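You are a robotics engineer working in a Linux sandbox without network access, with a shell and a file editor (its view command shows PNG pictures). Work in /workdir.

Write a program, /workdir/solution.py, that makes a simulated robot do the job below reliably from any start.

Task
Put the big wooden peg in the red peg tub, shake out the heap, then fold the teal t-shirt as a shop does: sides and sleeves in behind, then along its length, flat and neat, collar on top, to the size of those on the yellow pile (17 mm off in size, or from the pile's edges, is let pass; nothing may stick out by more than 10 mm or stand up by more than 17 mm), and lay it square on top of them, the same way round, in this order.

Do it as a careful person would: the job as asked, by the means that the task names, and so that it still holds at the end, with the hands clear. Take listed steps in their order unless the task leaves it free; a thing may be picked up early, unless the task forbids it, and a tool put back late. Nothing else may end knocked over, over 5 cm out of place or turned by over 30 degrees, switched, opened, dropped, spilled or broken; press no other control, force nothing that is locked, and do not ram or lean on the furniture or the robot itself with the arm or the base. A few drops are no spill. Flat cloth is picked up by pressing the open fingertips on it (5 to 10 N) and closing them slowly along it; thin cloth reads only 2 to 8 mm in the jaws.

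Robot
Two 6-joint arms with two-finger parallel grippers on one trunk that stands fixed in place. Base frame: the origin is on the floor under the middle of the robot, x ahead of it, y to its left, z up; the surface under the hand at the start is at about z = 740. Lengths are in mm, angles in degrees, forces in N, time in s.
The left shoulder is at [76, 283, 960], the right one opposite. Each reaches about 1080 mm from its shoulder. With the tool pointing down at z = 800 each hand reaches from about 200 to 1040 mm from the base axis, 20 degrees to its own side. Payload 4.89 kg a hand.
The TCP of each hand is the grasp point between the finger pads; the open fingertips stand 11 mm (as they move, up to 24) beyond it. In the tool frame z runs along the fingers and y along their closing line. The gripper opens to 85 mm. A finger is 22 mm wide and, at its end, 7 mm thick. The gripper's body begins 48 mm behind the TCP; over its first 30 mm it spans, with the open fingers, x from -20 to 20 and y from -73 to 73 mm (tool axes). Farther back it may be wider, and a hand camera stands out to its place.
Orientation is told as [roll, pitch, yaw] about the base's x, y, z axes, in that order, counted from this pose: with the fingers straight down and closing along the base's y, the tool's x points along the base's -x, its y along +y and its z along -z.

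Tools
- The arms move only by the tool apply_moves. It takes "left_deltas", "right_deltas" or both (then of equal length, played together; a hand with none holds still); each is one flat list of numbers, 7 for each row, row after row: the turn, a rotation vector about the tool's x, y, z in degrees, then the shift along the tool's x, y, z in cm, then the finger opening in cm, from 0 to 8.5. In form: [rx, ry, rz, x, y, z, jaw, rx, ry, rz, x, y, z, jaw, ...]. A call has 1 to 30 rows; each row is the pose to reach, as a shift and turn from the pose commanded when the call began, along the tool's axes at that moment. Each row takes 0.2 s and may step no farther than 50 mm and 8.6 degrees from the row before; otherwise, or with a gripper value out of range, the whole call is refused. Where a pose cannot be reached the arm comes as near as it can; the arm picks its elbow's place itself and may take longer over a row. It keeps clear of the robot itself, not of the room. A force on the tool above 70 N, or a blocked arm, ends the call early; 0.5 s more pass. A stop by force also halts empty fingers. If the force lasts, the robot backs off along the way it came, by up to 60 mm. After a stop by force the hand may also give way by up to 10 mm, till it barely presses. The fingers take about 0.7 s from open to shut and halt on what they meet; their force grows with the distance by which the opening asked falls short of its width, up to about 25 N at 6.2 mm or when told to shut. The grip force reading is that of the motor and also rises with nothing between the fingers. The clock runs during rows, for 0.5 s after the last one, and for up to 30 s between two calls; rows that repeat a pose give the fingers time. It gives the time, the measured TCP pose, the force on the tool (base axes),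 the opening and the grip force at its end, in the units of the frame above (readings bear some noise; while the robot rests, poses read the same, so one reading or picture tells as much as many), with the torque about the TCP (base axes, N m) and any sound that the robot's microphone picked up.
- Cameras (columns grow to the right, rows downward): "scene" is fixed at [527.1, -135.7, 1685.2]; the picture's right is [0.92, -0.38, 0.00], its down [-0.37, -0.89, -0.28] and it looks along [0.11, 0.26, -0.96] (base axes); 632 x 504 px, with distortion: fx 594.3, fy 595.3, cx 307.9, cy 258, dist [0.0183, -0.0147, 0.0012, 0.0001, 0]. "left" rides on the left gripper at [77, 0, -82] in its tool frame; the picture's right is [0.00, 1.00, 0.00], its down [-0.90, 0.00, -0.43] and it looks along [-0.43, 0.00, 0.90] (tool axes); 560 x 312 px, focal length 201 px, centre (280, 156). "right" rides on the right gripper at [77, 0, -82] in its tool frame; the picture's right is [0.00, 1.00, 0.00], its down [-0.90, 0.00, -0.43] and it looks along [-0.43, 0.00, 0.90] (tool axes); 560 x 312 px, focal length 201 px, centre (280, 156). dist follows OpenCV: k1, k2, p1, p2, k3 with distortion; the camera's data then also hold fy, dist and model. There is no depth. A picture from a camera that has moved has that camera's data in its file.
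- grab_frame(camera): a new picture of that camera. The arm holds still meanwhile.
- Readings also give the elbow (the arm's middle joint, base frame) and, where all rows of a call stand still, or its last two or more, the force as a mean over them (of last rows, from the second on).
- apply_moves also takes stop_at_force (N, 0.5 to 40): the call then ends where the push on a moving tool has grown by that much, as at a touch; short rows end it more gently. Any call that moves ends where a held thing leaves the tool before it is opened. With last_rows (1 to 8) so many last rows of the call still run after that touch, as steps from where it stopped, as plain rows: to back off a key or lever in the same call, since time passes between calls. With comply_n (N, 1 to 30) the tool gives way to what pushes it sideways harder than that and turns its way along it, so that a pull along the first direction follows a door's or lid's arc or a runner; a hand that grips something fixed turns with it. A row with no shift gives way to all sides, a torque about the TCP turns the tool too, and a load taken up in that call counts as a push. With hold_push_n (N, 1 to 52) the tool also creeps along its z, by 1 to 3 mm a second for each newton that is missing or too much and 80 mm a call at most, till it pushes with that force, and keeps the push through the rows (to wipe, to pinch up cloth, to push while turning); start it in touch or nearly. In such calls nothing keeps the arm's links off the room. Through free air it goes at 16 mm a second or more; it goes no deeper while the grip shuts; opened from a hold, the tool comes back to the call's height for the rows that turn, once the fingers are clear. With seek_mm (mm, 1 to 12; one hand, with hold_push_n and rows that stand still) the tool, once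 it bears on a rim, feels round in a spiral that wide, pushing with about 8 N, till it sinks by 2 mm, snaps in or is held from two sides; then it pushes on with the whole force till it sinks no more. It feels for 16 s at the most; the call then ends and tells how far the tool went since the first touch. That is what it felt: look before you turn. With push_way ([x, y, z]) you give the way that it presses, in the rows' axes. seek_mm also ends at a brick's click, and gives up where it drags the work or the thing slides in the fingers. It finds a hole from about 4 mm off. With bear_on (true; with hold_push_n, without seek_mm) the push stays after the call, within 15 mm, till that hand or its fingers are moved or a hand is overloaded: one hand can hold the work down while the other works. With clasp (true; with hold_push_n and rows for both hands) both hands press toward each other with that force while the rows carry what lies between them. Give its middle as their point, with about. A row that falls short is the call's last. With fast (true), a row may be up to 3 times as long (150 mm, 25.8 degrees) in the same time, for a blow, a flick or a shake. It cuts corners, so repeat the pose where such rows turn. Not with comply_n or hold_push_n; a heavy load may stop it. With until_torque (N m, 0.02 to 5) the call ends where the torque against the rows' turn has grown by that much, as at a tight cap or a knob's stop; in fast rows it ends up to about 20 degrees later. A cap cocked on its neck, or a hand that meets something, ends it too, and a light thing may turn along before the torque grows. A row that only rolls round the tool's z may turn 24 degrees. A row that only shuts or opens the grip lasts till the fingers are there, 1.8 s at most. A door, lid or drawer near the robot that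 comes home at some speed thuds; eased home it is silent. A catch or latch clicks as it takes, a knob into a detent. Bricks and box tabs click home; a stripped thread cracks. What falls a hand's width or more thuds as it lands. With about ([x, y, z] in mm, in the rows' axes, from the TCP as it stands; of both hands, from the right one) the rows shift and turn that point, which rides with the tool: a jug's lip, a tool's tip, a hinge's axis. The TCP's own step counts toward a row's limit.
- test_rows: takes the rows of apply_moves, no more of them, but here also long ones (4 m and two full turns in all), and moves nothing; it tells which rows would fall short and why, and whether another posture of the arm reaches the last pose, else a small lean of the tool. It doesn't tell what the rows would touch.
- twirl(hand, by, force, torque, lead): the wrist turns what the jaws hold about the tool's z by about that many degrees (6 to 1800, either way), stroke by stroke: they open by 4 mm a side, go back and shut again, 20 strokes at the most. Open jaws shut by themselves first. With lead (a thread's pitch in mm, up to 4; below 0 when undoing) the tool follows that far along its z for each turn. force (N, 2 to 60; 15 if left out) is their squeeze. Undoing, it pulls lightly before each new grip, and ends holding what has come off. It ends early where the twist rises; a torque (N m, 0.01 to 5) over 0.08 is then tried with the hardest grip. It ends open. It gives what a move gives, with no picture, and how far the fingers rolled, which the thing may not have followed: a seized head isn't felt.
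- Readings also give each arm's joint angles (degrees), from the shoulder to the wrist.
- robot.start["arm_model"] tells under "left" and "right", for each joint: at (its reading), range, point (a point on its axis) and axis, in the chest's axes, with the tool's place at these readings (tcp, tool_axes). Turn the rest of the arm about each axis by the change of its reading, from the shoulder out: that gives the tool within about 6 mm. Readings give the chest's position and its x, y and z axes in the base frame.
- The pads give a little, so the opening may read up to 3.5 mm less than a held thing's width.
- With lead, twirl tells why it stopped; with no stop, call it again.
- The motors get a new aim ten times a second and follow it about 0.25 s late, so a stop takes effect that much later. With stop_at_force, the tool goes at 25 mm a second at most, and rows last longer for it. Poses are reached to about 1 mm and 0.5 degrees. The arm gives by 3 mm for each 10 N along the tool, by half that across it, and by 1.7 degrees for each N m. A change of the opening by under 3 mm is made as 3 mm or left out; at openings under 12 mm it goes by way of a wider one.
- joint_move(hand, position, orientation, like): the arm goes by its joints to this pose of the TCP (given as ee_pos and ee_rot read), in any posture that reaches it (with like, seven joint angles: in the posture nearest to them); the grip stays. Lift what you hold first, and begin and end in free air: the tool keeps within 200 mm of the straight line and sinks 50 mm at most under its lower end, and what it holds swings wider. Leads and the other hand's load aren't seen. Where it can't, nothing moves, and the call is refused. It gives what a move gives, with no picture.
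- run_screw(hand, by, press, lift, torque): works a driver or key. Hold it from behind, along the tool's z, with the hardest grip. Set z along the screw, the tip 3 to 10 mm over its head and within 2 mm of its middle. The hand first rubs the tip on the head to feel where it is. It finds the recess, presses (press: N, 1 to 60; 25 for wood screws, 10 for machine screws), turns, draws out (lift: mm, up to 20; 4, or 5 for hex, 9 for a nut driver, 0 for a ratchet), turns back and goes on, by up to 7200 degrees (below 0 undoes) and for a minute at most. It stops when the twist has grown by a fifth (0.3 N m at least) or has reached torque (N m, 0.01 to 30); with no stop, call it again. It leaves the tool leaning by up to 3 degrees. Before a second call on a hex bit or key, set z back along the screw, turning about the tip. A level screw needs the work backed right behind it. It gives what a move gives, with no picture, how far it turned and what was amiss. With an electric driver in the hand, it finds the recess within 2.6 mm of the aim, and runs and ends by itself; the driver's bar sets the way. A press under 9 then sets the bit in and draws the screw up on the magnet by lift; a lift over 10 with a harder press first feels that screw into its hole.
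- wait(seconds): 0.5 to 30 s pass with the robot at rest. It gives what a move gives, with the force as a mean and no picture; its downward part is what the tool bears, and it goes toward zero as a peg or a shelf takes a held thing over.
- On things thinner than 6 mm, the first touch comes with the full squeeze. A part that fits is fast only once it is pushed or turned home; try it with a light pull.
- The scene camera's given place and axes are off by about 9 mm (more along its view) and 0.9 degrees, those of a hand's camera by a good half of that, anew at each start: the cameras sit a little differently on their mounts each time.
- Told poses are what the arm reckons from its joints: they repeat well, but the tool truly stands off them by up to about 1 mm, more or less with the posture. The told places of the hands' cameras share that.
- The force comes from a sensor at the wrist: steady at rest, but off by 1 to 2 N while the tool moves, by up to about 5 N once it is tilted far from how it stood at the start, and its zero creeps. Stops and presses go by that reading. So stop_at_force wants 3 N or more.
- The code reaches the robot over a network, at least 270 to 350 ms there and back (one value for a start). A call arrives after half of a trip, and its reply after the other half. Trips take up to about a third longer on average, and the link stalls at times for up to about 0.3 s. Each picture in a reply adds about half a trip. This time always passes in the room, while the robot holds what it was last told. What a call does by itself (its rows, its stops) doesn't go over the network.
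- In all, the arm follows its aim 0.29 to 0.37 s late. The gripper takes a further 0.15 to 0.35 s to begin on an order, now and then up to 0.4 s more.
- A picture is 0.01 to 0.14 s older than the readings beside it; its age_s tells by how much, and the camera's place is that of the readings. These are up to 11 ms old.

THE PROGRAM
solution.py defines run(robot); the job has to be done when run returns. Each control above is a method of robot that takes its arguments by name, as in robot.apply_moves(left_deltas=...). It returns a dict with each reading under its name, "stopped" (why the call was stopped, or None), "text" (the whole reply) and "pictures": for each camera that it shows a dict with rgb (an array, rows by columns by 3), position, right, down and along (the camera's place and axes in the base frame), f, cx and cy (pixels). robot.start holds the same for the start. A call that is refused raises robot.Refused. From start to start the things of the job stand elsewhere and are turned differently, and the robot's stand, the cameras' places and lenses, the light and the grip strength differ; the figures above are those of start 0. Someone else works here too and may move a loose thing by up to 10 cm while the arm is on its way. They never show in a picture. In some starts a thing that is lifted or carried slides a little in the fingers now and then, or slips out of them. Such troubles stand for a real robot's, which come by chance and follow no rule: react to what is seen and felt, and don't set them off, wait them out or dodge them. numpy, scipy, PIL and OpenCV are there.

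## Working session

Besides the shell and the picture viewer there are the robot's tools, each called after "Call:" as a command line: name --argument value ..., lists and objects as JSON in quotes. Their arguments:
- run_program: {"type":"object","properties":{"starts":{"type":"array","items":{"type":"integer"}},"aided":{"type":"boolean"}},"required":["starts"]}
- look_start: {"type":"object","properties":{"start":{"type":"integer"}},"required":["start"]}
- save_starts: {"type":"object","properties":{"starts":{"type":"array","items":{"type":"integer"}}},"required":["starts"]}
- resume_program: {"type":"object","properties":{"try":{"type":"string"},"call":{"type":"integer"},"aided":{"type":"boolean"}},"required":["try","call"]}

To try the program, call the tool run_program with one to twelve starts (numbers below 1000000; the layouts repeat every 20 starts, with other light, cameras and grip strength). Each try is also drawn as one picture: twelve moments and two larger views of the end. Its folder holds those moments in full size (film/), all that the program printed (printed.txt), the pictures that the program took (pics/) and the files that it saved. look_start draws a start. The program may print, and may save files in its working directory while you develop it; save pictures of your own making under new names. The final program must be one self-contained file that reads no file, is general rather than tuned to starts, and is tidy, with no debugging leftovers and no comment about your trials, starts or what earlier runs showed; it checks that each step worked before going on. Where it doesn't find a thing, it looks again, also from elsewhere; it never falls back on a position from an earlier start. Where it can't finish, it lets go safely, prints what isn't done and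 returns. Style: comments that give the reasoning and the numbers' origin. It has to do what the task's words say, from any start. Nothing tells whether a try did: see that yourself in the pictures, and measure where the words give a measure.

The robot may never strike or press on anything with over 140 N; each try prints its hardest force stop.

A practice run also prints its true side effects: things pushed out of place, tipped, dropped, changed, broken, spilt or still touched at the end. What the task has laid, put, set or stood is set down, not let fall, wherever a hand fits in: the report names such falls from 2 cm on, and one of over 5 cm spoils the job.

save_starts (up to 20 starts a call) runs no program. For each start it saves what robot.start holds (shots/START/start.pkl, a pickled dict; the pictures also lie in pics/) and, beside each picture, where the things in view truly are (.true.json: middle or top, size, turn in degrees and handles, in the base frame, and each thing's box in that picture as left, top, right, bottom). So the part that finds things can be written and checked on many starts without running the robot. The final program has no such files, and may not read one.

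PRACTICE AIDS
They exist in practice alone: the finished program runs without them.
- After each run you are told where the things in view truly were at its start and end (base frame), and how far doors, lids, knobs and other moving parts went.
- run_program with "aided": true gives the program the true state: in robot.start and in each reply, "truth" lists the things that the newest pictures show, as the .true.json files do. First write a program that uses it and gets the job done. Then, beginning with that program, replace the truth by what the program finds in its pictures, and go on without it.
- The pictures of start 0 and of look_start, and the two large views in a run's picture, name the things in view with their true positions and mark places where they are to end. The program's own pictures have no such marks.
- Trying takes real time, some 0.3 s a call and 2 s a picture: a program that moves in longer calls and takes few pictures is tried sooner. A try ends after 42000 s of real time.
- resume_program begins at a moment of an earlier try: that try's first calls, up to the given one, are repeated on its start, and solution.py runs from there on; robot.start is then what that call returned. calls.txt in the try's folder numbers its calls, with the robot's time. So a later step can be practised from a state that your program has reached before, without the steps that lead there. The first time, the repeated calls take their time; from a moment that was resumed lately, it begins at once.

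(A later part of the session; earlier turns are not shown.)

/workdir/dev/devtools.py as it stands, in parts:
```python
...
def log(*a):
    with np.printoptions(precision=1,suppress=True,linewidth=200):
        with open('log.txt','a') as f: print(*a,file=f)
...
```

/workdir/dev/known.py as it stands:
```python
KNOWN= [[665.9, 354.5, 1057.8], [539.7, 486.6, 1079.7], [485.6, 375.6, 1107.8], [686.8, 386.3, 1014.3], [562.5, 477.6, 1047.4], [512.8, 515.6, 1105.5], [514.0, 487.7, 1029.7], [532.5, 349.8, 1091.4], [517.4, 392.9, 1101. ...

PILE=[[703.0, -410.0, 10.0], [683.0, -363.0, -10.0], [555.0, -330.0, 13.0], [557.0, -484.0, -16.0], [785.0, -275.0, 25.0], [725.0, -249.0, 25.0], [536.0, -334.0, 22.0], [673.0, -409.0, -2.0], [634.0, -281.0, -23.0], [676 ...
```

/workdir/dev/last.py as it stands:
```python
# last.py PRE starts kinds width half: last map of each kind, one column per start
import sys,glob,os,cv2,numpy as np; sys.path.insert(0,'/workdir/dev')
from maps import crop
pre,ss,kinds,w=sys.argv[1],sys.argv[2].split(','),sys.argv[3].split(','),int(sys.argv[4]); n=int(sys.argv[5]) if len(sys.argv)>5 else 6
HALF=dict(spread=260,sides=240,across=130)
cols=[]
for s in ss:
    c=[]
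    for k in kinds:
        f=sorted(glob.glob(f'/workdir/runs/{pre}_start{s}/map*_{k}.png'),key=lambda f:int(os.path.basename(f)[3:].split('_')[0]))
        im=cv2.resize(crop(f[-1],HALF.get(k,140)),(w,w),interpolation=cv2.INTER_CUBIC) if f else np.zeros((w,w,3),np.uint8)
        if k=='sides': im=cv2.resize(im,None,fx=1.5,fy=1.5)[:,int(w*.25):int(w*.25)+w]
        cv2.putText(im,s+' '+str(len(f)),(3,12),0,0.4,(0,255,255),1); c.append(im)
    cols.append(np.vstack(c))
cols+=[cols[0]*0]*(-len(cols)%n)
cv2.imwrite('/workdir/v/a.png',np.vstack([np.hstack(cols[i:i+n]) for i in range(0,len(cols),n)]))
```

```bash
cd /workdir; sed -n 248,306p dev/job.py; cat dev/camera.py; cat dev/dry.py
```

```text
    @property
    def board(self):
        """The board under the pile; it shows by up to 30 mm all round and is 10 mm thick."""
        return replace(self.pile, length=self.pile.length + 60, width=self.pile.width + 60, top=self.table + 10)

    @property
    def obstacles(self):
        return [self.tub, replace(self.pile, length=self.pile.length + 12, width=self.pile.width + 12), self.board]

    def choose_bench(self):
        """The frame in which the shirt is to lie, collar near: with room round its sleeves, and in reach."""
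        outline = ((20, 140), (60, 200), (108, 235), (170, 195), (230, 165), (300, 165), (370, 165), (435, 165))
        spots = np.array([(u, share * v) for u, v in outline for share in np.linspace(-1, 1, 7)])
        best = (-np.inf, None)
        for u, v in product(range(16, 200, 10), range(-300, 301, 5)):
            bench = Box(self.edge.place(u, v), self.edge.axis)
            points = np.c_[bench.place(spots[:, :1], spots[:, 1:]), np.full(len(spots), self.table + 5)]
            tub, pile, board = (box.distance(points).min() for box in self.obstacles)
            # Arms reach the hem well up to x = 890 and have room at the collar from x = 430 on.
            score = (min(tub - 15, pile - 15, board, 55) - 0.5 * max(bench.centre[0] + SHIRT_LENGTH - 890, 0)
                     - 0.1 * max(430 - bench.centre[0], 0) - 0.03 * abs(bench.centre[1]))
            best = max(best, (score, bench), key=lambda entry: entry[0])
        self.bench = best[1]
        log("bench", self.bench, best[0])  # DEV

    def look_at_shirt(self, spot, height=400, thick=6):
        """The shirt's outline, seen by both hands from its two sides. Thick is how high its edges are."""
        for attempt in range(4):
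            spot = vec(np.clip(spot[0], 470, 780), np.clip(spot[1], -300, 300))
            self.arms.travel({hand: Pose(at(spot + vec(0, SIDE[hand] * 125), self.table + height - 106), -SIDE[hand] * 90)
                              for hand in HANDS})
            cloth = Cloth([self.picture(hand) for hand in HANDS], Grid(spot, (400, 340), self.table + thick / 2, 1.5))
            show(self, cloth)  # DEV
            if cloth.area and cloth.whole:
                return cloth
            spot = cloth.middle if cloth.area else self.search("teal shirt", self.shirt_in).centre
            height = min(height + 70, 520)
        raise Failed("the shirt cannot be seen whole")

    def is_clear(self, hand, pose):
        """Whether the arm can take a pose and rise from it, with only the fingertips near the table."""
        points = hand_points(pose)
        return bool(points[4:, 2].min() > self.table + 10 and all(box.distance(points).min() > 1 for box in self.obstacles)
                    and arm_links(hand, pose) and arm_links(hand, pose.shifted(0, 0, 40)))

    def grip_poses(self, hand, grip, turns):
        """Poses for a grip as (cost, pose, outward), cheapest first.

        Both fingertips must bear on the cloth, so the hand leans only square to its closing line.
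        """
        options = []
        for turn, lean in product(turns, range(-44, 45, 4)):
            outward = heading(bearing(grip.outward) + turn)
            pose = Pose(at(grip.spot + outward * grip.jaw / 2, self.table + 2 + 11 * math.sin(math.radians(abs(lean)))),
                        wrist_yaw(bearing(outward) - 90, grip.near, grip.turn, grip.most),
                        left_of(outward) * lean - outward * math.degrees(grip.step / (grip.jaw + 7)), grip.jaw)
            if self.is_clear(hand, pose):
                options.append((abs(lean) + 1.5 * abs(turn), pose, outward))


# ---------------------------------------------------------------- the cameras

CAMERA_ON_TOOL = vec(77.0, 0.0, -82.0)       # from the robot's data sheet
FREE_ROWS = 178                              # the fingers never reach above this picture row


@dataclass(frozen=True)
class Picture:
    """A hand camera's picture; the rows of axes are its right, down and viewing direction."""
    rgb: np.ndarray
    position: np.ndarray
    axes: np.ndarray
    focal: float
    centre: np.ndarray
    free: np.ndarray                         # where the hand itself is not in the way

    @classmethod
    def of(cls, data, jaw):
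        rgb = np.asarray(data["rgb"])
        rows, columns = np.indices(rgb.shape[:2])
        gap = np.abs(columns - data["cx"]) < 0.85 * jaw - 16        # between the open fingers
        free = (rows < FREE_ROWS) | (gap & (rows < 280))
        return cls(rgb, vec(*data["position"]), np.array([data[k] for k in ("right", "down", "along")], float),
                   data["f"], vec(data["cx"], data["cy"]), free.astype(np.uint8))

    def corrected(self, mount):
        """The picture with its camera turned (degrees) and shifted (mm) on its mount."""
        turn = Rotation.from_rotvec(mount[:3], degrees=True).as_matrix()
        return replace(self, position=self.position + mount[3:] @ self.axes, axes=turn @ self.axes)

    def pixels(self, points):
        seen = (points - self.position) @ self.axes.T
        return self.centre + self.focal * seen[..., :2] / np.maximum(seen[..., 2:], 1e-3)


@dataclass(frozen=True)
class Grid:
    """A level raster: rows run along axis, columns to its left."""
    middle: np.ndarray
    half: tuple
    z: float
    step: float = 2.0
    axis: np.ndarray = field(default_factory=lambda: vec(1, 0))

    @property
    def shape(self):
        return tuple(2 * int(h / self.step) + 1 for h in self.half)

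    def place(self, cells):
        """Base x, y of (row, column) cells."""
        offset = (np.asarray(cells, float) - (vec(*self.shape) - 1) / 2) * self.step
        return self.middle + offset[..., :1] * self.axis + offset[..., 1:] * left_of(self.axis)

    def cell(self, places):
        offset = (np.asarray(places, float) - self.middle) @ np.array([self.axis, left_of(self.axis)]).T
        return offset / self.step + (vec(*self.shape) - 1) / 2

    def view(self, picture):
        """The picture as seen from straight above, and where that is valid."""
        corner, below, beside = (at(p, self.z) for p in self.place([(0, 0), (1, 0), (0, 1)]))
        lens = np.array([[picture.focal, 0, picture.centre[0]], [0, picture.focal, picture.centre[1]], [0, 0, 1]])
        warp = lens @ picture.axes @ np.array([beside - corner, below - corner, corner - picture.position]).T
        size, (rows, columns) = self.shape[::-1], np.ogrid[:self.shape[0], :self.shape[1]]
        rgb = cv2.warpPerspective(picture.rgb, warp, size, flags=cv2.INTER_LINEAR | cv2.WARP_INVERSE_MAP,
                                  borderMode=cv2.BORDER_REPLICATE)
        free = cv2.warpPerspective(picture.free, warp, size, flags=cv2.INTER_NEAREST | cv2.WARP_INVERSE_MAP)
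        ahead = warp[2, 0] * columns + warp[2, 1] * rows + warp[2, 2] > 0
        return rgb.astype(np.float32), (free > 0) & ahead


def blur(image, sigma):
    return cv2.GaussianBlur(np.asarray(image, np.float32), (0, 0), sigma)


def texture(rgb):
    """Local contrast as a grey picture, the same whatever the camera's gain."""
    light = np.log(rgb.sum(axis=2) + 30)
    return np.clip(128 + 400 * (blur(light, 0.8) - blur(light, 6)), 0, 255).astype(np.uint8)


def track(first, second, valid):
    """Cells (row, column) that show the same corner in two top views."""
    valid = cv2.erode(valid.astype(np.uint8), np.ones((17, 17), np.uint8))
    a = cv2.goodFeaturesToTrack(first, 60, 0.03, 9, mask=valid, blockSize=7)
    if a is None:
        return np.zeros((0, 2)), np.zeros((0, 2))
    b = cv2.calcOpticalFlowPyrLK(first, second, a, None, winSize=(15, 15), maxLevel=2)[0]
    back = cv2.calcOpticalFlowPyrLK(second, first, b, None, winSize=(15, 15), maxLevel=2)[0]
    a, b, back = a[:, 0], b[:, 0], back[:, 0]
    patch = lambda image, p: cv2.getRectSubPix(image, (15, 15), (float(p[0]), float(p[1])))
    good = [np.linalg.norm(p - r) < 0.4 and
            cv2.matchTemplate(patch(first, p), patch(second, q), cv2.TM_CCOEFF_NORMED)[0, 0] > 0.85
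            for p, q, r in zip(a, b, back)]
    return a[good, ::-1], b[good, ::-1]


def calibrate(shots, table):
    """Each hand camera's turn and shift on its mount, from (hand, picture) pairs.

    Corners are matched in top views of the table and of the floor. The true
    mounts make the two sight lines of each corner meet, and those of floor
    corners meet at z = 0.
    """
    matches = []
    for grid in (Grid(vec(700, 0), (400, 700), table + 8), Grid(vec(100, 0), (700, 1200), 0.0, 5.0)):
        views = [(texture(rgb), valid) for rgb, valid in (grid.view(picture) for _, picture in shots)]
        for i, j in combinations(range(len(shots)), 2):
            for cells in zip(*track(views[i][0], views[j][0], views[i][1] & views[j][1])):
                rays = [shots[k][1].axes @ unit(at(p, grid.z) - shots[k][1].position)
                        for k, p in zip((i, j), grid.place(cells))]
                matches.append(((i, j), rays, grid.z == 0))
    if len(matches) < 50:
        return {hand: np.zeros(6) for hand in HANDS}
    index, rays, on_floor = (np.array(column) for column in zip(*matches))
    typical = np.tile([0.3] * 3 + [3.0] * 3, 2)         # data sheet: 0.5 degrees and 5 mm in all

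    def misses(mounts):
        pictures = [picture.corrected(mounts.reshape(2, 6)[HANDS.index(hand)]) for hand, picture in shots]
        origin = np.array([p.position for p in pictures])[index]
        way = np.einsum("nki,nkij->nkj", rays, np.array([p.axes for p in pictures])[index])
        base = origin[:, 1] - origin[:, 0]
        normal = np.cross(way[:, 0] + way[:, 1], base)
        normal /= np.linalg.norm(normal, axis=1, keepdims=True)
        skew = np.sum((way[:, 0] - way[:, 1]) * normal, axis=1)
        foot = (origin - way * origin[..., 2:] / way[..., 2:])[on_floor]
        apart = np.sum((foot[:, 0] - foot[:, 1]) * np.cross(normal[on_floor], [0, 0, 1]), axis=1)
        angles = np.r_[skew, apart / np.linalg.norm(foot - origin[on_floor], axis=2).mean(axis=1)]
        return np.r_[angles * shots[0][1].focal / 0.3, mounts / typical]      # corners are good to 0.3 px

    mounts = np.zeros(12)
    for scale in (4.0, 1.0):
        mounts = optimize.least_squares(misses, mounts, loss="cauchy", f_scale=scale, x_scale=typical,
                                        max_nfev=15).x
    log("calibrated", len(index), int(on_floor.sum()), np.round(np.median(np.abs(misses(mounts))) * 0.3, 2), np.round(mounts, 2))  # DEV
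    return dict(zip(HANDS, mounts.reshape(2, 6)))
# dry run: ideal arms, paper-fold cloth, synthetic top views. usage: dry.py [layouts]
import sys,os,re,traceback,time; sys.path.insert(0,'/workdir/dev')
os.environ['OMP_NUM_THREADS']='1'; os.environ['OPENBLAS_NUM_THREADS']='1'
import numpy as np, cv2
cv2.setNumThreads(1)
from scipy.spatial.transform import Rotation as Rot
os.chdir('/workdir')
from lib0 import start,truth
from known import PILE
FRONT=[520,470,370,320,520,520,320,470,370,420,420,320,370,370,420,470,420,420,470,520]
O0=(0,3,4,7,8,9,11,12,15,16,17)
D=np.diag([-1.,1,-1]); H=('left','right')
hd=lambda a:np.array([np.cos(np.radians(a)),np.sin(np.radians(a))]); lf=lambda v:np.array([-v[1],v[0]])
def dense(poly):
    poly=np.array(poly,float); g=np.mgrid[-300:500:2.,-300:300:2.].reshape(2,-1).T
    from matplotlib.path import Path
    return g[Path(poly).contains_points(g)]
def dense(poly):
    m=np.zeros((500,400),np.uint8); cv2.fillPoly(m,[np.round((np.array(poly,float)[:,::-1]+(400,400))/2).astype(np.int32)],1)
    return np.argwhere(m)*2.-400
half=[(0,52),(45,135),(108,230),(172,182),(165,153),(435,150)]
SHIRT=dense([(25,0)]+half+[(u,-v) for u,v in half[::-1]])
class Fake:
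    class Refused(Exception): pass
    def __init__(s,i,ns):
        s.i=i; s.start=start(i); s.T=truth(i); s.ns=ns; s.r=dict(s.start); s.t=0; s.minclr=999; s.bad=0; s.calls=0; s.minobs=999
        s.peg=np.array(s.T['big wooden peg']['centre'][:2]),s.T['big wooden peg']['yaw']
        t=s.T['red peg tub']; s.tub=ns['Box'](np.array(t['centre'][:2]),hd(t['yaw']+90),140,90,780)
        s.pile=ns['Box'](np.array(PILE[i][:2]),hd(PILE[i][2]),218,183,791)
        c=np.array(s.T['teal t-shirt']['centre'][:2]); sg=1 if i in O0 else -1
        s.cloth=c+sg*dense([(104,70),(40,80),(-30,60),(-60,0),(-112,-72),(-50,-100),(20,-95),(85,-30)]); s.sun=None
        s.held={}; s.state='heap'; s.high=0; s.tips={}
    def apply_moves(s,**k):
        f=3 if k.get('fast') else 1; seq={}; s.calls+=1; ns=s.ns
        for h in H:
            p=np.array(s.r[h+'_ee_pos']);R=Rot.from_euler('xyz',s.r[h+'_ee_rot'],degrees=True).as_matrix()@D
            rows=np.array(k.get(h+'_deltas',[0]*6+[min(s.r.get(h+'_jaw',85),85)/10])).reshape(-1,7); assert len(rows)<=30
            prev=np.zeros(7); seq[h]=[]
            for r in rows:
                assert np.linalg.norm(r[3:6]-prev[3:6])<=5*f and np.degrees((Rot.from_rotvec(prev[:3],degrees=True).inv()*Rot.from_rotvec(r[:3],degrees=True)).magnitude())<=8.6*f and 0<=r[6]<=8.5,(h,r,prev)
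                prev=r; seq[h].append((p+R@r[3:6]*10,R@Rot.from_rotvec(r[:3],degrees=True).as_matrix(),r[6]*10))
        n=max(map(len,seq.values())); s.t+=0.9; s.r['stopped']=None; s.r['text']=''
        for i in range(n):
            P={}; s.t+=0.2
            for h in seq:
                p,R,j=seq[h][min(i,len(seq[h])-1)]
                s.r[h+'_ee_pos']=list(p); s.r[h+'_ee_rot']=list(Rot.from_matrix(R@D).as_euler('xyz',degrees=True)); s.r[h+'_jaw']=j
                A=ns['Arms'].__new__(ns['Arms']); A.reply=s.r; P[h]=A.measured(h,ns['Pose'](np.zeros(3),jaw=j,yaw=s.tips[h].yaw if h in s.tips else 0))
                tip=P[h].tip; s.tips[h]=P[h]
                if j<1 and h not in s.held and s.r[h+'_finger_gap']>10 and tip[2]<860:
                    if np.linalg.norm(tip[:2]-s.peg[0])<8 and tip[2]<750: s.held[h]='peg'
                    elif np.linalg.norm(s.cloth-tip[:2],axis=1).min()<8 and 'hold_push_n' in k: s.held[h]=tip[:2].copy(); s.high=0
                if h in s.held: s.high=max(s.high,tip[2])
                s.r[h+'_finger_gap']=max(j,0 if h not in s.held else 18 if isinstance(s.held[h],str) else 4)
                floor=791 if s.pile.distance(tip[None]*[1,1,0])[0]<0 else 746 if s.tub.distance(tip[None]*[1,1,0])[0]<0 else 740
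                if k.get('stop_at_force') and tip[2]<floor: s.r['stopped']='force'; s.r[h+'_ee_pos'][2]+=floor-tip[2]
                pts=ns['hand_points'](P[h]); o=min(s.tub.distance(pts).min(),s.pile.distance(pts).min())
                if ns['DEV']['stage'] not in('survey',) and o<min(s.minobs-3,0) and floor==740: s.minobs=o; s.say('obstacle %.0f'%o,P)
            if k.get('stop_at_force') and len(s.held)==2 and np.linalg.norm(P['left'].tip-P['right'].tip)>(268 if s.state=='hem' else 465): s.r['stopped']='force'
            rel=[h for h in s.held if s.r[h+'_jaw']>20]
            if rel: s.release(rel,P)
            st=ns['STRETCH']; ns['STRETCH']=816; c=ns['arm_clearance'](P); ns['STRETCH']=st
            if c<48 and c<s.minclr-3 and s.bad<3: s.bad+=1; s.say('clr %.0f'%c,P)
            s.minclr=min(s.minclr,c)
            if s.r['stopped']: break
        if 'hold_push_n' in k and s.ns['DEV']['stage']=='pile':
            for h in H:
                if h+'_deltas' in k and s.r[h+'_jaw']>40 and 748<s.tips[h].tip[2]<760: s.r[h+'_ee_pos'][2]-=s.tips[h].tip[2]-743
        s.r['t']=round(s.t,1)
        return dict(s.r)
    def say(s,w,P): print('  L%d %s t%.0f %s'%(s.i,s.ns['DEV']['stage'],s.t,w),[(np.round(p.tip).astype(int).tolist(),round(p.yaw),np.round(p.lean).astype(int).tolist()) for p in P.values()])
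    def release(s,rel,P):
        a=[s.held.pop(h) for h in rel]
        if isinstance(a[0],str): s.peg=P[rel[0]].tip[:2],P[rel[0]].yaw; return
        a=np.mean(a,axis=0); b=np.mean([P[h].tip[:2] for h in rel],axis=0)
        if len(rel)==2:
            ac=P['left'].tip[:2]-P['right'].tip[:2]; w=np.linalg.norm(ac); ac/=w; fw=-lf(ac)
        if s.ns['DEV']['stage'] in('pile','hang','laid','open'):
            q=SHIRT[(SHIRT[:,0]<222)&(abs(SHIRT[:,1])<90)]; s.cloth=b+fw*(48-q[:,:1])+ac*q[:,1:]; s.state='done'
        elif s.high>1050 and w>350:
            q=SHIRT[SHIRT[:,0]>88]; s.cloth=b+fw*(q[:,:1]-108)+ac*q[:,1:]; s.state='hem'
            s.sun=b+fw*10 if s.i not in O0 else None
            if os.environ.get('FLIP'): s.sun=b+fw*10 if s.i in O0 else None
        elif s.high>1050:
            s.cloth=b+fw*(SHIRT[:,:1]-400)+ac*SHIRT[:,1:]; s.sun=None; s.state='flat'
        else:
            n=(a-b)/np.linalg.norm(a-b); m=(a+b)/2-n*(10 if len(rel)==2 else 0); d=(s.cloth-m)@n
            near=np.ones(len(d),bool) if len(rel)==2 else abs((s.cloth-a)@lf(n))<150
            s.cloth=s.cloth-2*(np.maximum(d,0)*near)[:,None]*n
    def wait(s,seconds): return dict(s.r)
    def grab_frame(s,camera):
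        s.t+=0.6; d=dict(s.start['pictures'][camera])
        if camera!='scene':
            R=Rot.from_euler('xyz',s.r[camera+'_ee_rot'],degrees=True).as_matrix()@D
            d.update(position=np.array(s.r[camera+'_ee_pos'])+R@[77,0,-82],right=R@[0,1,0],down=R@[-.903,0,-.43],along=R@[-.43,0,.903])
        return dict(pictures={camera:d})
    def top_view(s,pictures,grid):
        ns=s.ns; seen=s.real(pictures,grid)[1]; pl=grid.place(np.indices(grid.shape).transpose(1,2,0))
        im=np.zeros(grid.shape+(3,),np.float32); im[:]=(140,103,70)
        inb=lambda b:(abs(b.local(pl))<(b.length/2,b.width/2)).all(2)
        im[inb(s.tub)]=(160,70,65); im[inb(s.pile)]=(200,165,80)
        r=np.linalg.norm(pl-s.pile.place(90,0),axis=2); im[(abs(r-40)<3)&inb(s.pile)]*=0.7
        pb=ns['Box'](s.peg[0],hd(s.peg[1]),90,18); bar=inb(pb); im*=1-0.6*ns['blur'](bar,7/grid.step)[...,None]
        q=pb.local(pl); im[bar&(abs(q[...,1])>-0.17*(q[...,0]+3))]=(190,150,100)
        m=np.zeros(grid.shape,np.uint8); c=np.round(grid.cell(s.cloth)).astype(int); c=c[(c>=0).all(1)&(c<grid.shape).all(1)]; m[c[:,0],c[:,1]]=1
        m=cv2.morphologyEx(m,cv2.MORPH_CLOSE,np.ones((5,5),np.uint8)); im[m>0]=(65,105,100)
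        if s.sun is not None: im[np.linalg.norm(pl-s.sun,axis=2)<24]=230
        return im,seen
def one(i):
    ns={'__name__':'sol'}; import types; mod=types.ModuleType('sol'); sys.modules['sol']=mod; ns=mod.__dict__
    exec(compile(open('/workdir/solution.py').read(),'/workdir/solution.py','exec'),ns)
    f=Fake(i,ns); os.makedirs(f'/tmp/dry/{i}',exist_ok=True); os.chdir(f'/tmp/dry/{i}'); os.system('rm -f *')
    ns.setdefault('DEV',{'stage':'?'})
    f.real=ns['top_view']; ns['top_view']=f.top_view; ns['calibrate']=lambda *a:{h:np.zeros(6) for h in H}
    ns['find_front_edge']=lambda *a:ns['Box'](np.array([FRONT[i]+10.,0]),hd(0)); ns['keep']=lambda *a:ns['DEV'].update(n=ns['DEV']['n']+1)
    t=time.process_time(); ns['print']=lambda *a,**k:print(*a,**k) if k or 'Not' in str(a[0]) else None
    try: ns['run'](f)
    except Exception: print(i,[l.strip()[:150] for l in traceback.format_exc().split('\n') if 'solution.py' in l or 'Error' in l][-3:])
    os.chdir('/workdir'); L=open(f'/tmp/dry/{i}/log.txt').read()
    print('L%d %s t %.0f calls %d cpu %.0f clr %.0f'%(i,f.state,f.t,f.calls,time.process_time()-t,f.minclr),re.findall('MISHAP (.*)',L)[:2],flush=True)
if __name__=='__main__':
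    from multiprocessing import Pool
    with Pool(os.cpu_count(),maxtasksperchild=1) as p: p.map(one,[int(a) for a in sys.argv[1:]] or range(20),chunksize=1)
```

```bash
cd /workdir; cat dev/find.py; python3 dev/pk.py 019; python3 dev/hm.py 019 241,242,243,245,247,249,250,253,254,256 first
```

```text
# ---------------------------------------------------------------- finding things

def top_view(pictures, grid):
    """A mosaic in which each cell comes from the nearest camera that sees it, and where one does."""
    places = grid.place(np.indices(grid.shape).transpose(1, 2, 0))
    mosaic, nearest = np.zeros((*grid.shape, 3), np.float32), np.full(grid.shape, np.inf)
    for picture in pictures:
        rgb, valid = grid.view(picture)
        offset = places - picture.position[:2]
        distance = offset[..., 0] ** 2 + offset[..., 1] ** 2 + (picture.position[2] - grid.z) ** 2
        better = valid & (distance < nearest)
        if better.any():
            # The cameras' gains differ by up to a factor of two.
            mosaic[better] = rgb[better] * 110 / max(np.percentile(picture.rgb[:FREE_ROWS:4, ::4, 1], 70), 20)
            nearest[better] = distance[better]
    return mosaic, np.isfinite(nearest)


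def tints(rgb):
    """Two colour ratios that hardly change with the light: red over green, and green over red and blue.

    Measured: wood 0.3 and 0.1, teal -0.5 and 0.5, yellow 0.2 and 0.5, red 0.7 and -0.4.
    The tests below split the differences.
    """
    red, green, blue = np.log(blur(rgb, 0.7) + 4).transpose(2, 0, 1)
    return red - green, 2 * green - red - blue


def is_teal(rgb):
    warm, green = tints(rgb)
    return (warm < -0.1) & (green > 0.2)


def is_yellow(rgb):
    warm, green = tints(rgb)
    return (warm > 0) & (green > 0.31)


def is_red(rgb):
    warm, green = tints(rgb)
    return (warm > 0.35) & (green < -0.17)


def is_wood(rgb):
    """Tells wood from the red tub, even where that shines."""
    return tints(rgb)[1] > -0.05


def largest_patch(mask):
    """The largest connected part of a mask, with its holes filled."""
    labels, count = ndimage.label(ndimage.binary_opening(mask))
    if not count:
        return np.zeros_like(mask)
    return ndimage.binary_fill_holes(labels == 1 + np.argmax(np.bincount(labels.ravel())[1:]))


@dataclass(frozen=True)
class Box:
    """An upright box, or just a frame: u runs along axis, v to its left."""
    centre: np.ndarray
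    axis: np.ndarray
    length: float = 0.0
    width: float = 0.0
    top: float = 0.0

    @classmethod
    def around(cls, points, top=0.0):
        centre, (a, b), angle = cv2.minAreaRect(points.astype(np.float32))
        return cls(vec(*centre), heading(angle + (0 if a > b else 90)), max(a, b), min(a, b), top)

    def local(self, points):
        return (np.asarray(points)[..., :2] - self.centre) @ np.array([self.axis, left_of(self.axis)]).T

    def place(self, u, v):
        return self.centre + u * self.axis + v * left_of(self.axis)

    def distance(self, points):
        """How far points (x, y, z) lie outside the box; negative inside."""
        beyond = np.c_[np.abs(self.local(points)) - (self.length / 2, self.width / 2), points[:, 2] - self.top]
        return np.linalg.norm(np.maximum(beyond, 0), axis=1) + np.minimum(beyond.max(axis=1), 0)


def find_box(pictures, grid, colour, least_area):
    """The box round the largest patch of a colour, or None."""
    rgb, seen = top_view(pictures, grid)
    cells = np.argwhere(largest_patch(colour(rgb) & seen))
    if len(cells) * grid.step ** 2 < least_area:
        return None
    return Box.around(grid.place(cells), grid.z)


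def collar_end(pictures, pile):
    """The pile with its axis pointing to the collar, whose ring shows darker than plain cloth."""
    grid = Grid(pile.centre, (pile.length / 2 - 22, pile.width / 4), pile.top, axis=pile.axis)
    light = np.log(top_view(pictures, grid)[0].sum(axis=2) + 30)
    lines = np.abs(blur(light, 1.5) - blur(light, 7))
    third = len(lines) // 3
    return pile if lines[-third:].mean() > lines[:third].mean() else replace(pile, axis=-pile.axis)


PEG_LENGTH, PEG_WIDTH, PEG_HEIGHT = 90.0, 18.0, 16.0


def peg_pattern(angle, step):
    """How a peg looks from above: a light bar, slit open at its tail, in its own shadow."""
    grid = Grid(np.zeros(2), (54, 54), 0.0, step / 3)
    u, v = np.moveaxis(Box(np.zeros(2), heading(angle)).local(grid.place(np.indices(grid.shape).T).transpose(1, 0, 2)), -1, 0)
    bar = (np.abs(u) < PEG_LENGTH / 2) & (np.abs(v) < PEG_WIDTH / 2)
    wood = bar & (np.abs(v) > -0.17 * (u + 3))
    pattern = np.where(wood, 0.4, -blur(bar, 21 / step))
    return blur(pattern, 3)[::3, ::3]


def find_peg(pictures, grid, board):
    """The best match of a peg as (correlation, box). The board's pale rim looks like one, so it is left out."""
    rgb, seen = top_view(pictures, grid)
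    light = np.log(rgb.sum(axis=2) + 30)
    places = grid.place(np.indices(grid.shape).transpose(1, 2, 0))
    plain = seen & ~is_teal(rgb) & (np.abs(board.local(places)) > (board.length / 2, board.width / 2)).any(axis=2)
    smooth = blur(light * plain, 20 / grid.step) / (blur(plain, 20 / grid.step) + 1e-6)
    # The margin lets a peg at the raster's border match; a little grain keeps blank areas from matching.
    margin = int(40 / grid.step)
    light = np.pad(np.clip(np.where(plain, light - smooth, 0), -0.5, 0.5), margin).astype(np.float32)
    light += np.random.default_rng(0).normal(0, 0.03, light.shape).astype(np.float32)
    best = (-1.0, None)
    for angle in range(0, 360, 6):
        pattern = peg_pattern(angle - bearing(grid.axis), grid.step)
        _, score, _, (column, row) = cv2.minMaxLoc(cv2.matchTemplate(light, pattern, cv2.TM_CCOEFF_NORMED))
        if score > best[0]:
            centre = grid.place(vec(row, column) + (len(pattern) - 1) / 2 - margin)
            best = (score, Box(centre, heading(angle), PEG_LENGTH, PEG_WIDTH, grid.z))
    return best


def find_front_edge(pictures, table):
    """The table's near edge as a frame that points onto the table.

    It is the line with the sharpest change of colour that has plain wood just beyond it.
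    """
    best = (-np.inf, None)
    for angle in range(-8, 9, 2):
        grid = Grid(vec(500, 0), (320, 450), table, 3.0, heading(angle))
        total, count = np.zeros(grid.shape[0] - 2), np.zeros(grid.shape[0] - 2)
        for picture in pictures:
            rgb, valid = grid.view(picture)
            logs = np.log(rgb + 10)
            valid = valid[2:] & valid[:-2]
            total += (np.minimum(np.abs(logs[2:] - logs[:-2]).sum(axis=2), 0.5) * valid).sum(axis=1)
            count += valid.sum(axis=1)
        change = total / (count + 50)
        for row in range(len(change) - 12):
            score = change[row] - change[row + 3:row + 12].mean()
            if score > best[0]:
                best = (score, Box(grid.place((row + 1, (grid.shape[1] - 1) / 2)), grid.axis))
    return best[1]
241 strip top 36 top 51 hem u [30,39] neck 7 L [219,220,219] W [192,193,192,190,188,187] gaps [3.6,4.4] [6.8,7.2] h [9.3,9.4]
242 strip top 34 top 40 hem u [26,34] neck 19 L [226,229,229] W [183,187,189,189,188,189,188] gaps [2.7,5.1] [7.0,6.6] h [7.9,8.2]
243 strip top 32 top 42 hem u [56,34] neck 7 L [229,232,229] W [187,191,194,194,191,189,189] gaps [5.3,6.3] [8.2,5.9] h [7.5,8.0]
244 strip top 30 top 58 hem u [34,25] neck -5 L [216,212,204] W [180,184,183,185,183,183] gaps [3.2,5.2] [] h [8.0]
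245 strip top 25 top 37 hem u [13,7] neck 2 L [216,214,205] W [189,192,192,193,194,186] gaps [2.6,3.3] [6.3,6.9] h [8.2,7.4]
247 strip top 37 top 40 hem u [40,44] neck 4 L [226,233,229] W [186,187,188,187,183,182,180] gaps [2.7,2.3] [7.1,6.7] h [8.1,8.2]
249 strip top 39 top 42 hem u [12,42] neck -5 L [211,211,208] W [192,194,192,193,188,187] gaps [2.3,3.7] [7.1,6.4] h [8.9,9.3]
250 strip top 33 top 58 hem u [10,37] neck -3 L [210,211,205] W [182,182,183,188,186,184] gaps [3.2,3.2] [6.8,6.8] h [9.7,10.0]
251 strip top 48 top 55 hem u [58,40] neck 7 L [229,238,232] W [184,188,189,188,185,183,182] gaps [4.8,6.0] [7.1] h [8.6,8.4]
253 strip top 37 top 48 hem u [35,46] neck 8 L [229,232,230] W [187,187,188,189,188,189,186] gaps [3.2,4.9] [7.3,6.8] h [8.6,8.9]
254 strip top 44 top 59 hem u [6,4] neck -3 L [205,209,204] W [176,181,182,184,188,185] gaps [3.5,5.6] [6.4,6.7] h [8.8,7.9]
256 strip top 34 top 52 hem u [39,42] neck 6 L [226,231,229] W [180,184,185,184,183,181,178] gaps [5.5,4.8] [6.8,7.6] h [8.5,8.2]
241 pct 10/50/90/99 [21. 28. 34. 44.] true top 40.0
242 pct 10/50/90/99 [24. 30. 36. 39.] true top 42.0
243 pct 10/50/90/99 [18. 30. 39. 51.] true top 41.0
245 pct 10/50/90/99 [21. 28. 34. 47.] true top 40.0
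247 pct 10/50/90/99 [20. 27. 32. 36.] true top 42.0
249 pct 10/50/90/99 [21. 30. 40. 56.] true top 51.0
250 pct 10/50/90/99 [24. 30. 38. 62.] true top 50.0
253 pct 10/50/90/99 [20. 27. 33. 46.] true top 37.0
254 pct 10/50/90/99 [22. 33. 39. 51.] true top 50.0
256 pct 10/50/90/99 [20. 27. 32. 33.] true top 34.0
```

View /workdir/v/a.png

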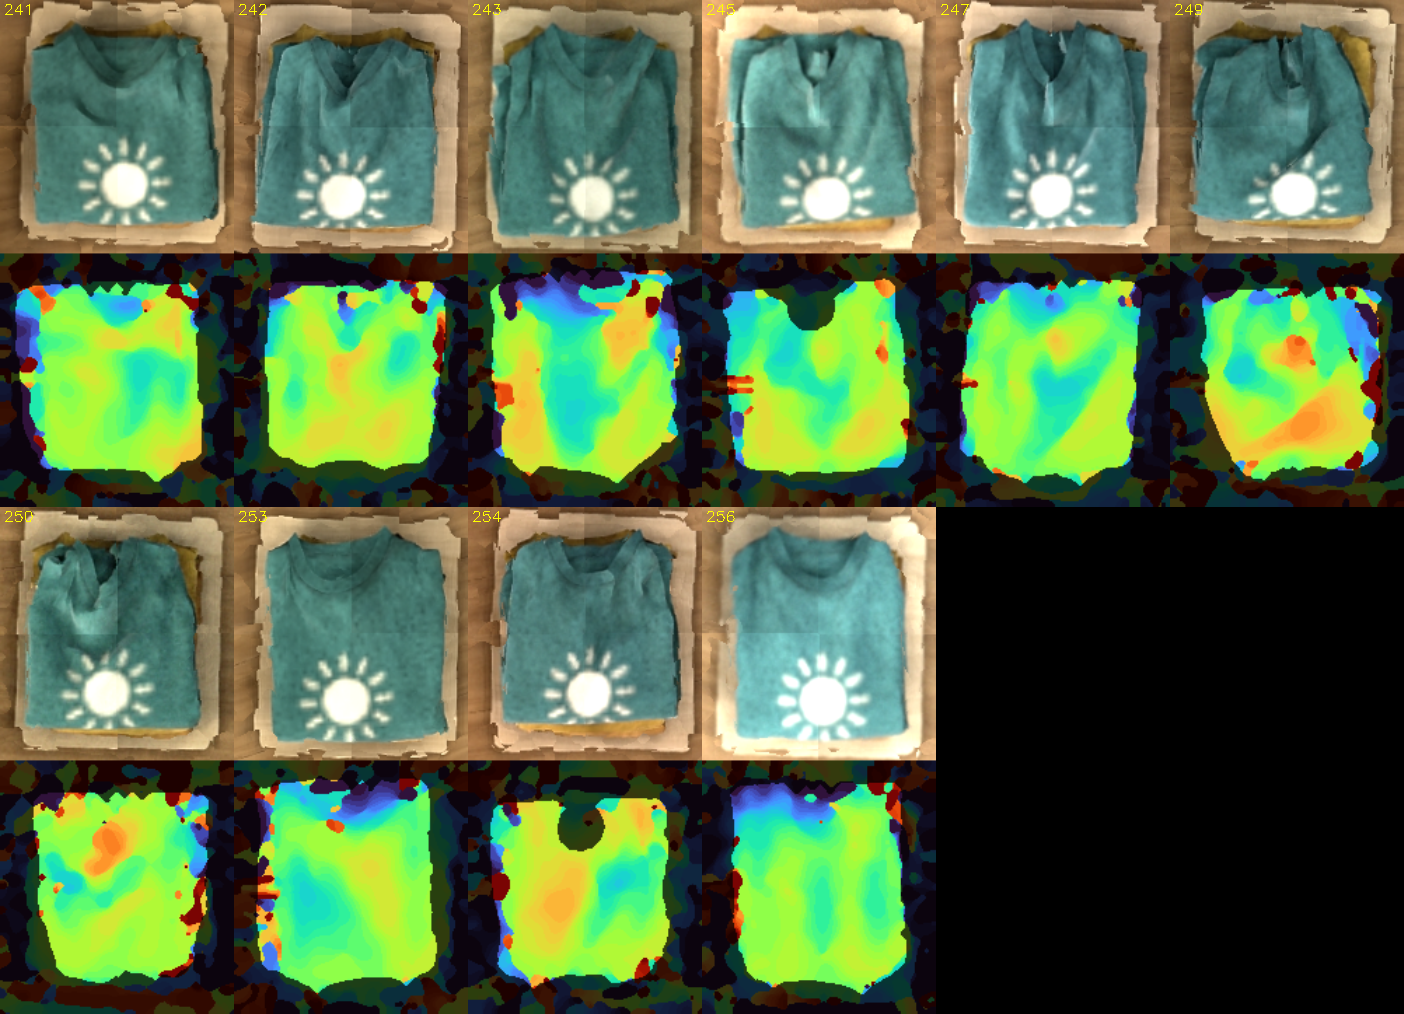

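```bash
cd /workdir; for s in 245 249 254 256 253; do echo == $s; python3 - <<EOF
import re
L=open('/workdir/runs/019_start$s/log.txt').read().split('\n')
i=max(k for k,l in enumerate(L) if l.startswith('== across'))
print([l for l in L if l.startswith('bench')][0][:60])
print([l for l in L if l.startswith('flat?')][-1][:60])
for l in L[i-1:i+14]:
    if l.startswith('look'): continue
    if l.startswith('== pile'): break
    print(l[:230])
EOF
done; python3 dev/last.py 019 245,249,254,250,256,253 sides,across 220
```

```text
== 245
bench Box(centre=array([546., 140.]), axis=array([1., 0.]), 
flat? 440 [[163.0, 162.0, 162.0, 160.0, 159.0, 156.0, 153.0]
profile [541.1 144.1] -0.7 ends [433, 434, 433] [98, 94, 94, 93, 92, 94, 97, 99, 100, 100, 100, 100, 99] [83, 85, 84, 85, 87, 88, 89, 91, 91, 91, 91, 91, 91]
== across 207.8
    pinched t 214.4 w1921 | l [954, 213, 743] y-81 l[2, -12] F[2.5, -0.4, 6.1] gap 2.6 | r [953, 77, 748] y69 l[14, 37] F[4.8, -1.6, 7.3] gap 3.3 clr 116
    carried t 220.2 w2083 | l [594, 218, 764] y-81 l[39, -1] F[-1.3, -1.0, -1.2] gap 2.6 | r [592, 81, 762] y69 l[41, 5] F[0.9, 0.6, 1.0] gap 3.3 clr 60
profile [541.2 149.3] -0.9 ends [216, 214, 205] [99, 97, 94, 90, 85, 77] [90, 95, 98, 103, 109, 109]
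== 249
bench Box(centre=array([447., 120.]), axis=array([1., 0.]), 
flat? 436 [[152.0, 151.0, 150.0, 149.0, 149.0, 149.0, 147.0]
profile [446.9 113.4] 3.3 ends [440, 431, 430] [102, 102, 103, 102, 101, 103, 104, 105, 105, 106, 106, 106, 104] [77, 79, 80, 82, 82, 82, 83, 83, 83, 84, 84, 84, 83]
== across 218.9
    pinched t 225.5 w1759 | l [860, 217, 743] y-87 l[0, 0] F[1.8, 0.8, 6.3] gap 2.3 | r [856, 80, 745] y93 l[-1, 20] F[2.6, 0.7, 6.7] gap 3.7 clr 89
    carried t 231.4 w1917 | l [486, 187, 767] y-87 l[41, 0] F[-0.6, -0.3, 0.9] gap 2.3 | r [504, 68, 763] y93 l[31, 14] F[-1.8, 1.3, 0.7] gap 3.2 clr 62
profile [446.2 124.8] 3.1 ends [211, 211, 208] [99, 98, 93, 89, 84, 82] [93, 96, 99, 104, 104, 105]
== 254
bench Box(centre=array([447., 100.]), axis=array([1., 0.]), 
flat? 437 [[155.0, 155.0, 153.0, 154.0, 154.0, 152.0, 149.0]
profile [439.  101.5] 2.6 ends [437, 433, 433] [92, 97, 98, 96, 96, 99, 100, 99, 100, 101, 103, 103, 102] [76, 80, 81, 83, 86, 87, 88, 90, 91, 91, 94, 95, 96]
== across 193.3
    pinched t 200.2 w1836 | l [846, 194, 742] y-88 l[0, 0] F[1.2, -0.3, 6.4] gap 3.5 | r [852, 54, 744] y92 l[0, 12] F[1.7, 0.4, 6.4] gap 5.6 clr 75
    carried t 206.4 w1998 | l [488, 165, 764] y-88 l[41, -9] F[-0.2, -0.6, -1.3] gap 3.5 | r [490, 58, 766] y92 l[41, 12] F[1.9, 1.1, -0.7] gap 5.6 clr 58
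profile [438.6 110.2] 1.9 ends [205, 209, 204] [90, 93, 92, 93, 96, 94] [86, 88, 90, 91, 92, 91]
== 256
bench Box(centre=array([447., 120.]), axis=array([1., 0.]), 
flat? 434 [[156.0, 156.0, 155.0, 156.0, 157.0, 156.0, 156.0]
profile [453.  117.1] 2.2 ends [433, 428, 438] [97, 98, 97, 96, 94, 96, 97, 96, 97, 96, 95, 95, 96] [82, 84, 86, 86, 85, 85, 86, 87, 88, 89, 90, 89, 88]
== across 196.3
    pinched t 203.2 w1746 | l [860, 205, 742] y-88 l[0, 0] F[1.9, 0.9, 6.4] gap 5.5 | r [871, 70, 745] y92 l[-1, 24] F[-0.6, 1.2, 9.2] gap 2.1 clr 95
    pinched t 217.9 w1932 | l [842, 205, 742] y-88 l[0, 0] F[1.7, 0.2, 7.2] gap 5.5 | r [852, 70, 744] y92 l[0, 16] F[1.3, 0.5, 7.1] gap 4.8 clr 79
    carried t 224.9 w2121 | l [521, 179, 764] y-88 l[39, -10] F[0.8, -0.9, -1.0] gap 4.8 | r [518, 74, 763] y92 l[41, 14] F[-1.2, -1.1, 3.4] gap 4.4 clr 62
profile [452.7 124.4] 1.6 ends [226, 231, 229] [90, 93, 93, 92, 91, 91, 90] [90, 91, 92, 92, 92, 90, 88]
== 253
bench Box(centre=array([399., -40.]), axis=array([1., 0.]), 
flat? 434 [[165.0, 164.0, 163.0, 162.0, 160.0, 158.0, 158.0]
profile [397.4 -52.6] 0.5 ends [428, 428, 430] [81, 82, 83, 83, 86, 89, 90, 90, 91, 91, 92, 92, 91] [103, 104, 102, 102, 99, 99, 98, 98, 97, 95, 94, 91, 90]
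== across 204.6
    pinched t 212.1 w1932 | l [803, 18, 742] y-88 l[0, -4] F[1.7, 1.6, 6.6] gap 3.2 | r [805, -115, 742] y92 l[0, 4] F[-0.4, 0.2, 7.4] gap 4.9 clr 60
    carried t 218.1 w2087 | l [453, -6, 766] y-88 l[44, -8] F[-0.6, 1.8, -0.4] gap 2.7 | r [461, -119, 765] y92 l[34, 9] F[0.9, 1.5, 1.5] gap 4.1 clr 60
profile [397.5 -65.4] 2.5 ends [229, 232, 230] [93, 93, 95, 95, 95, 96, 95] [94, 94, 93, 94, 93, 93, 91]
```

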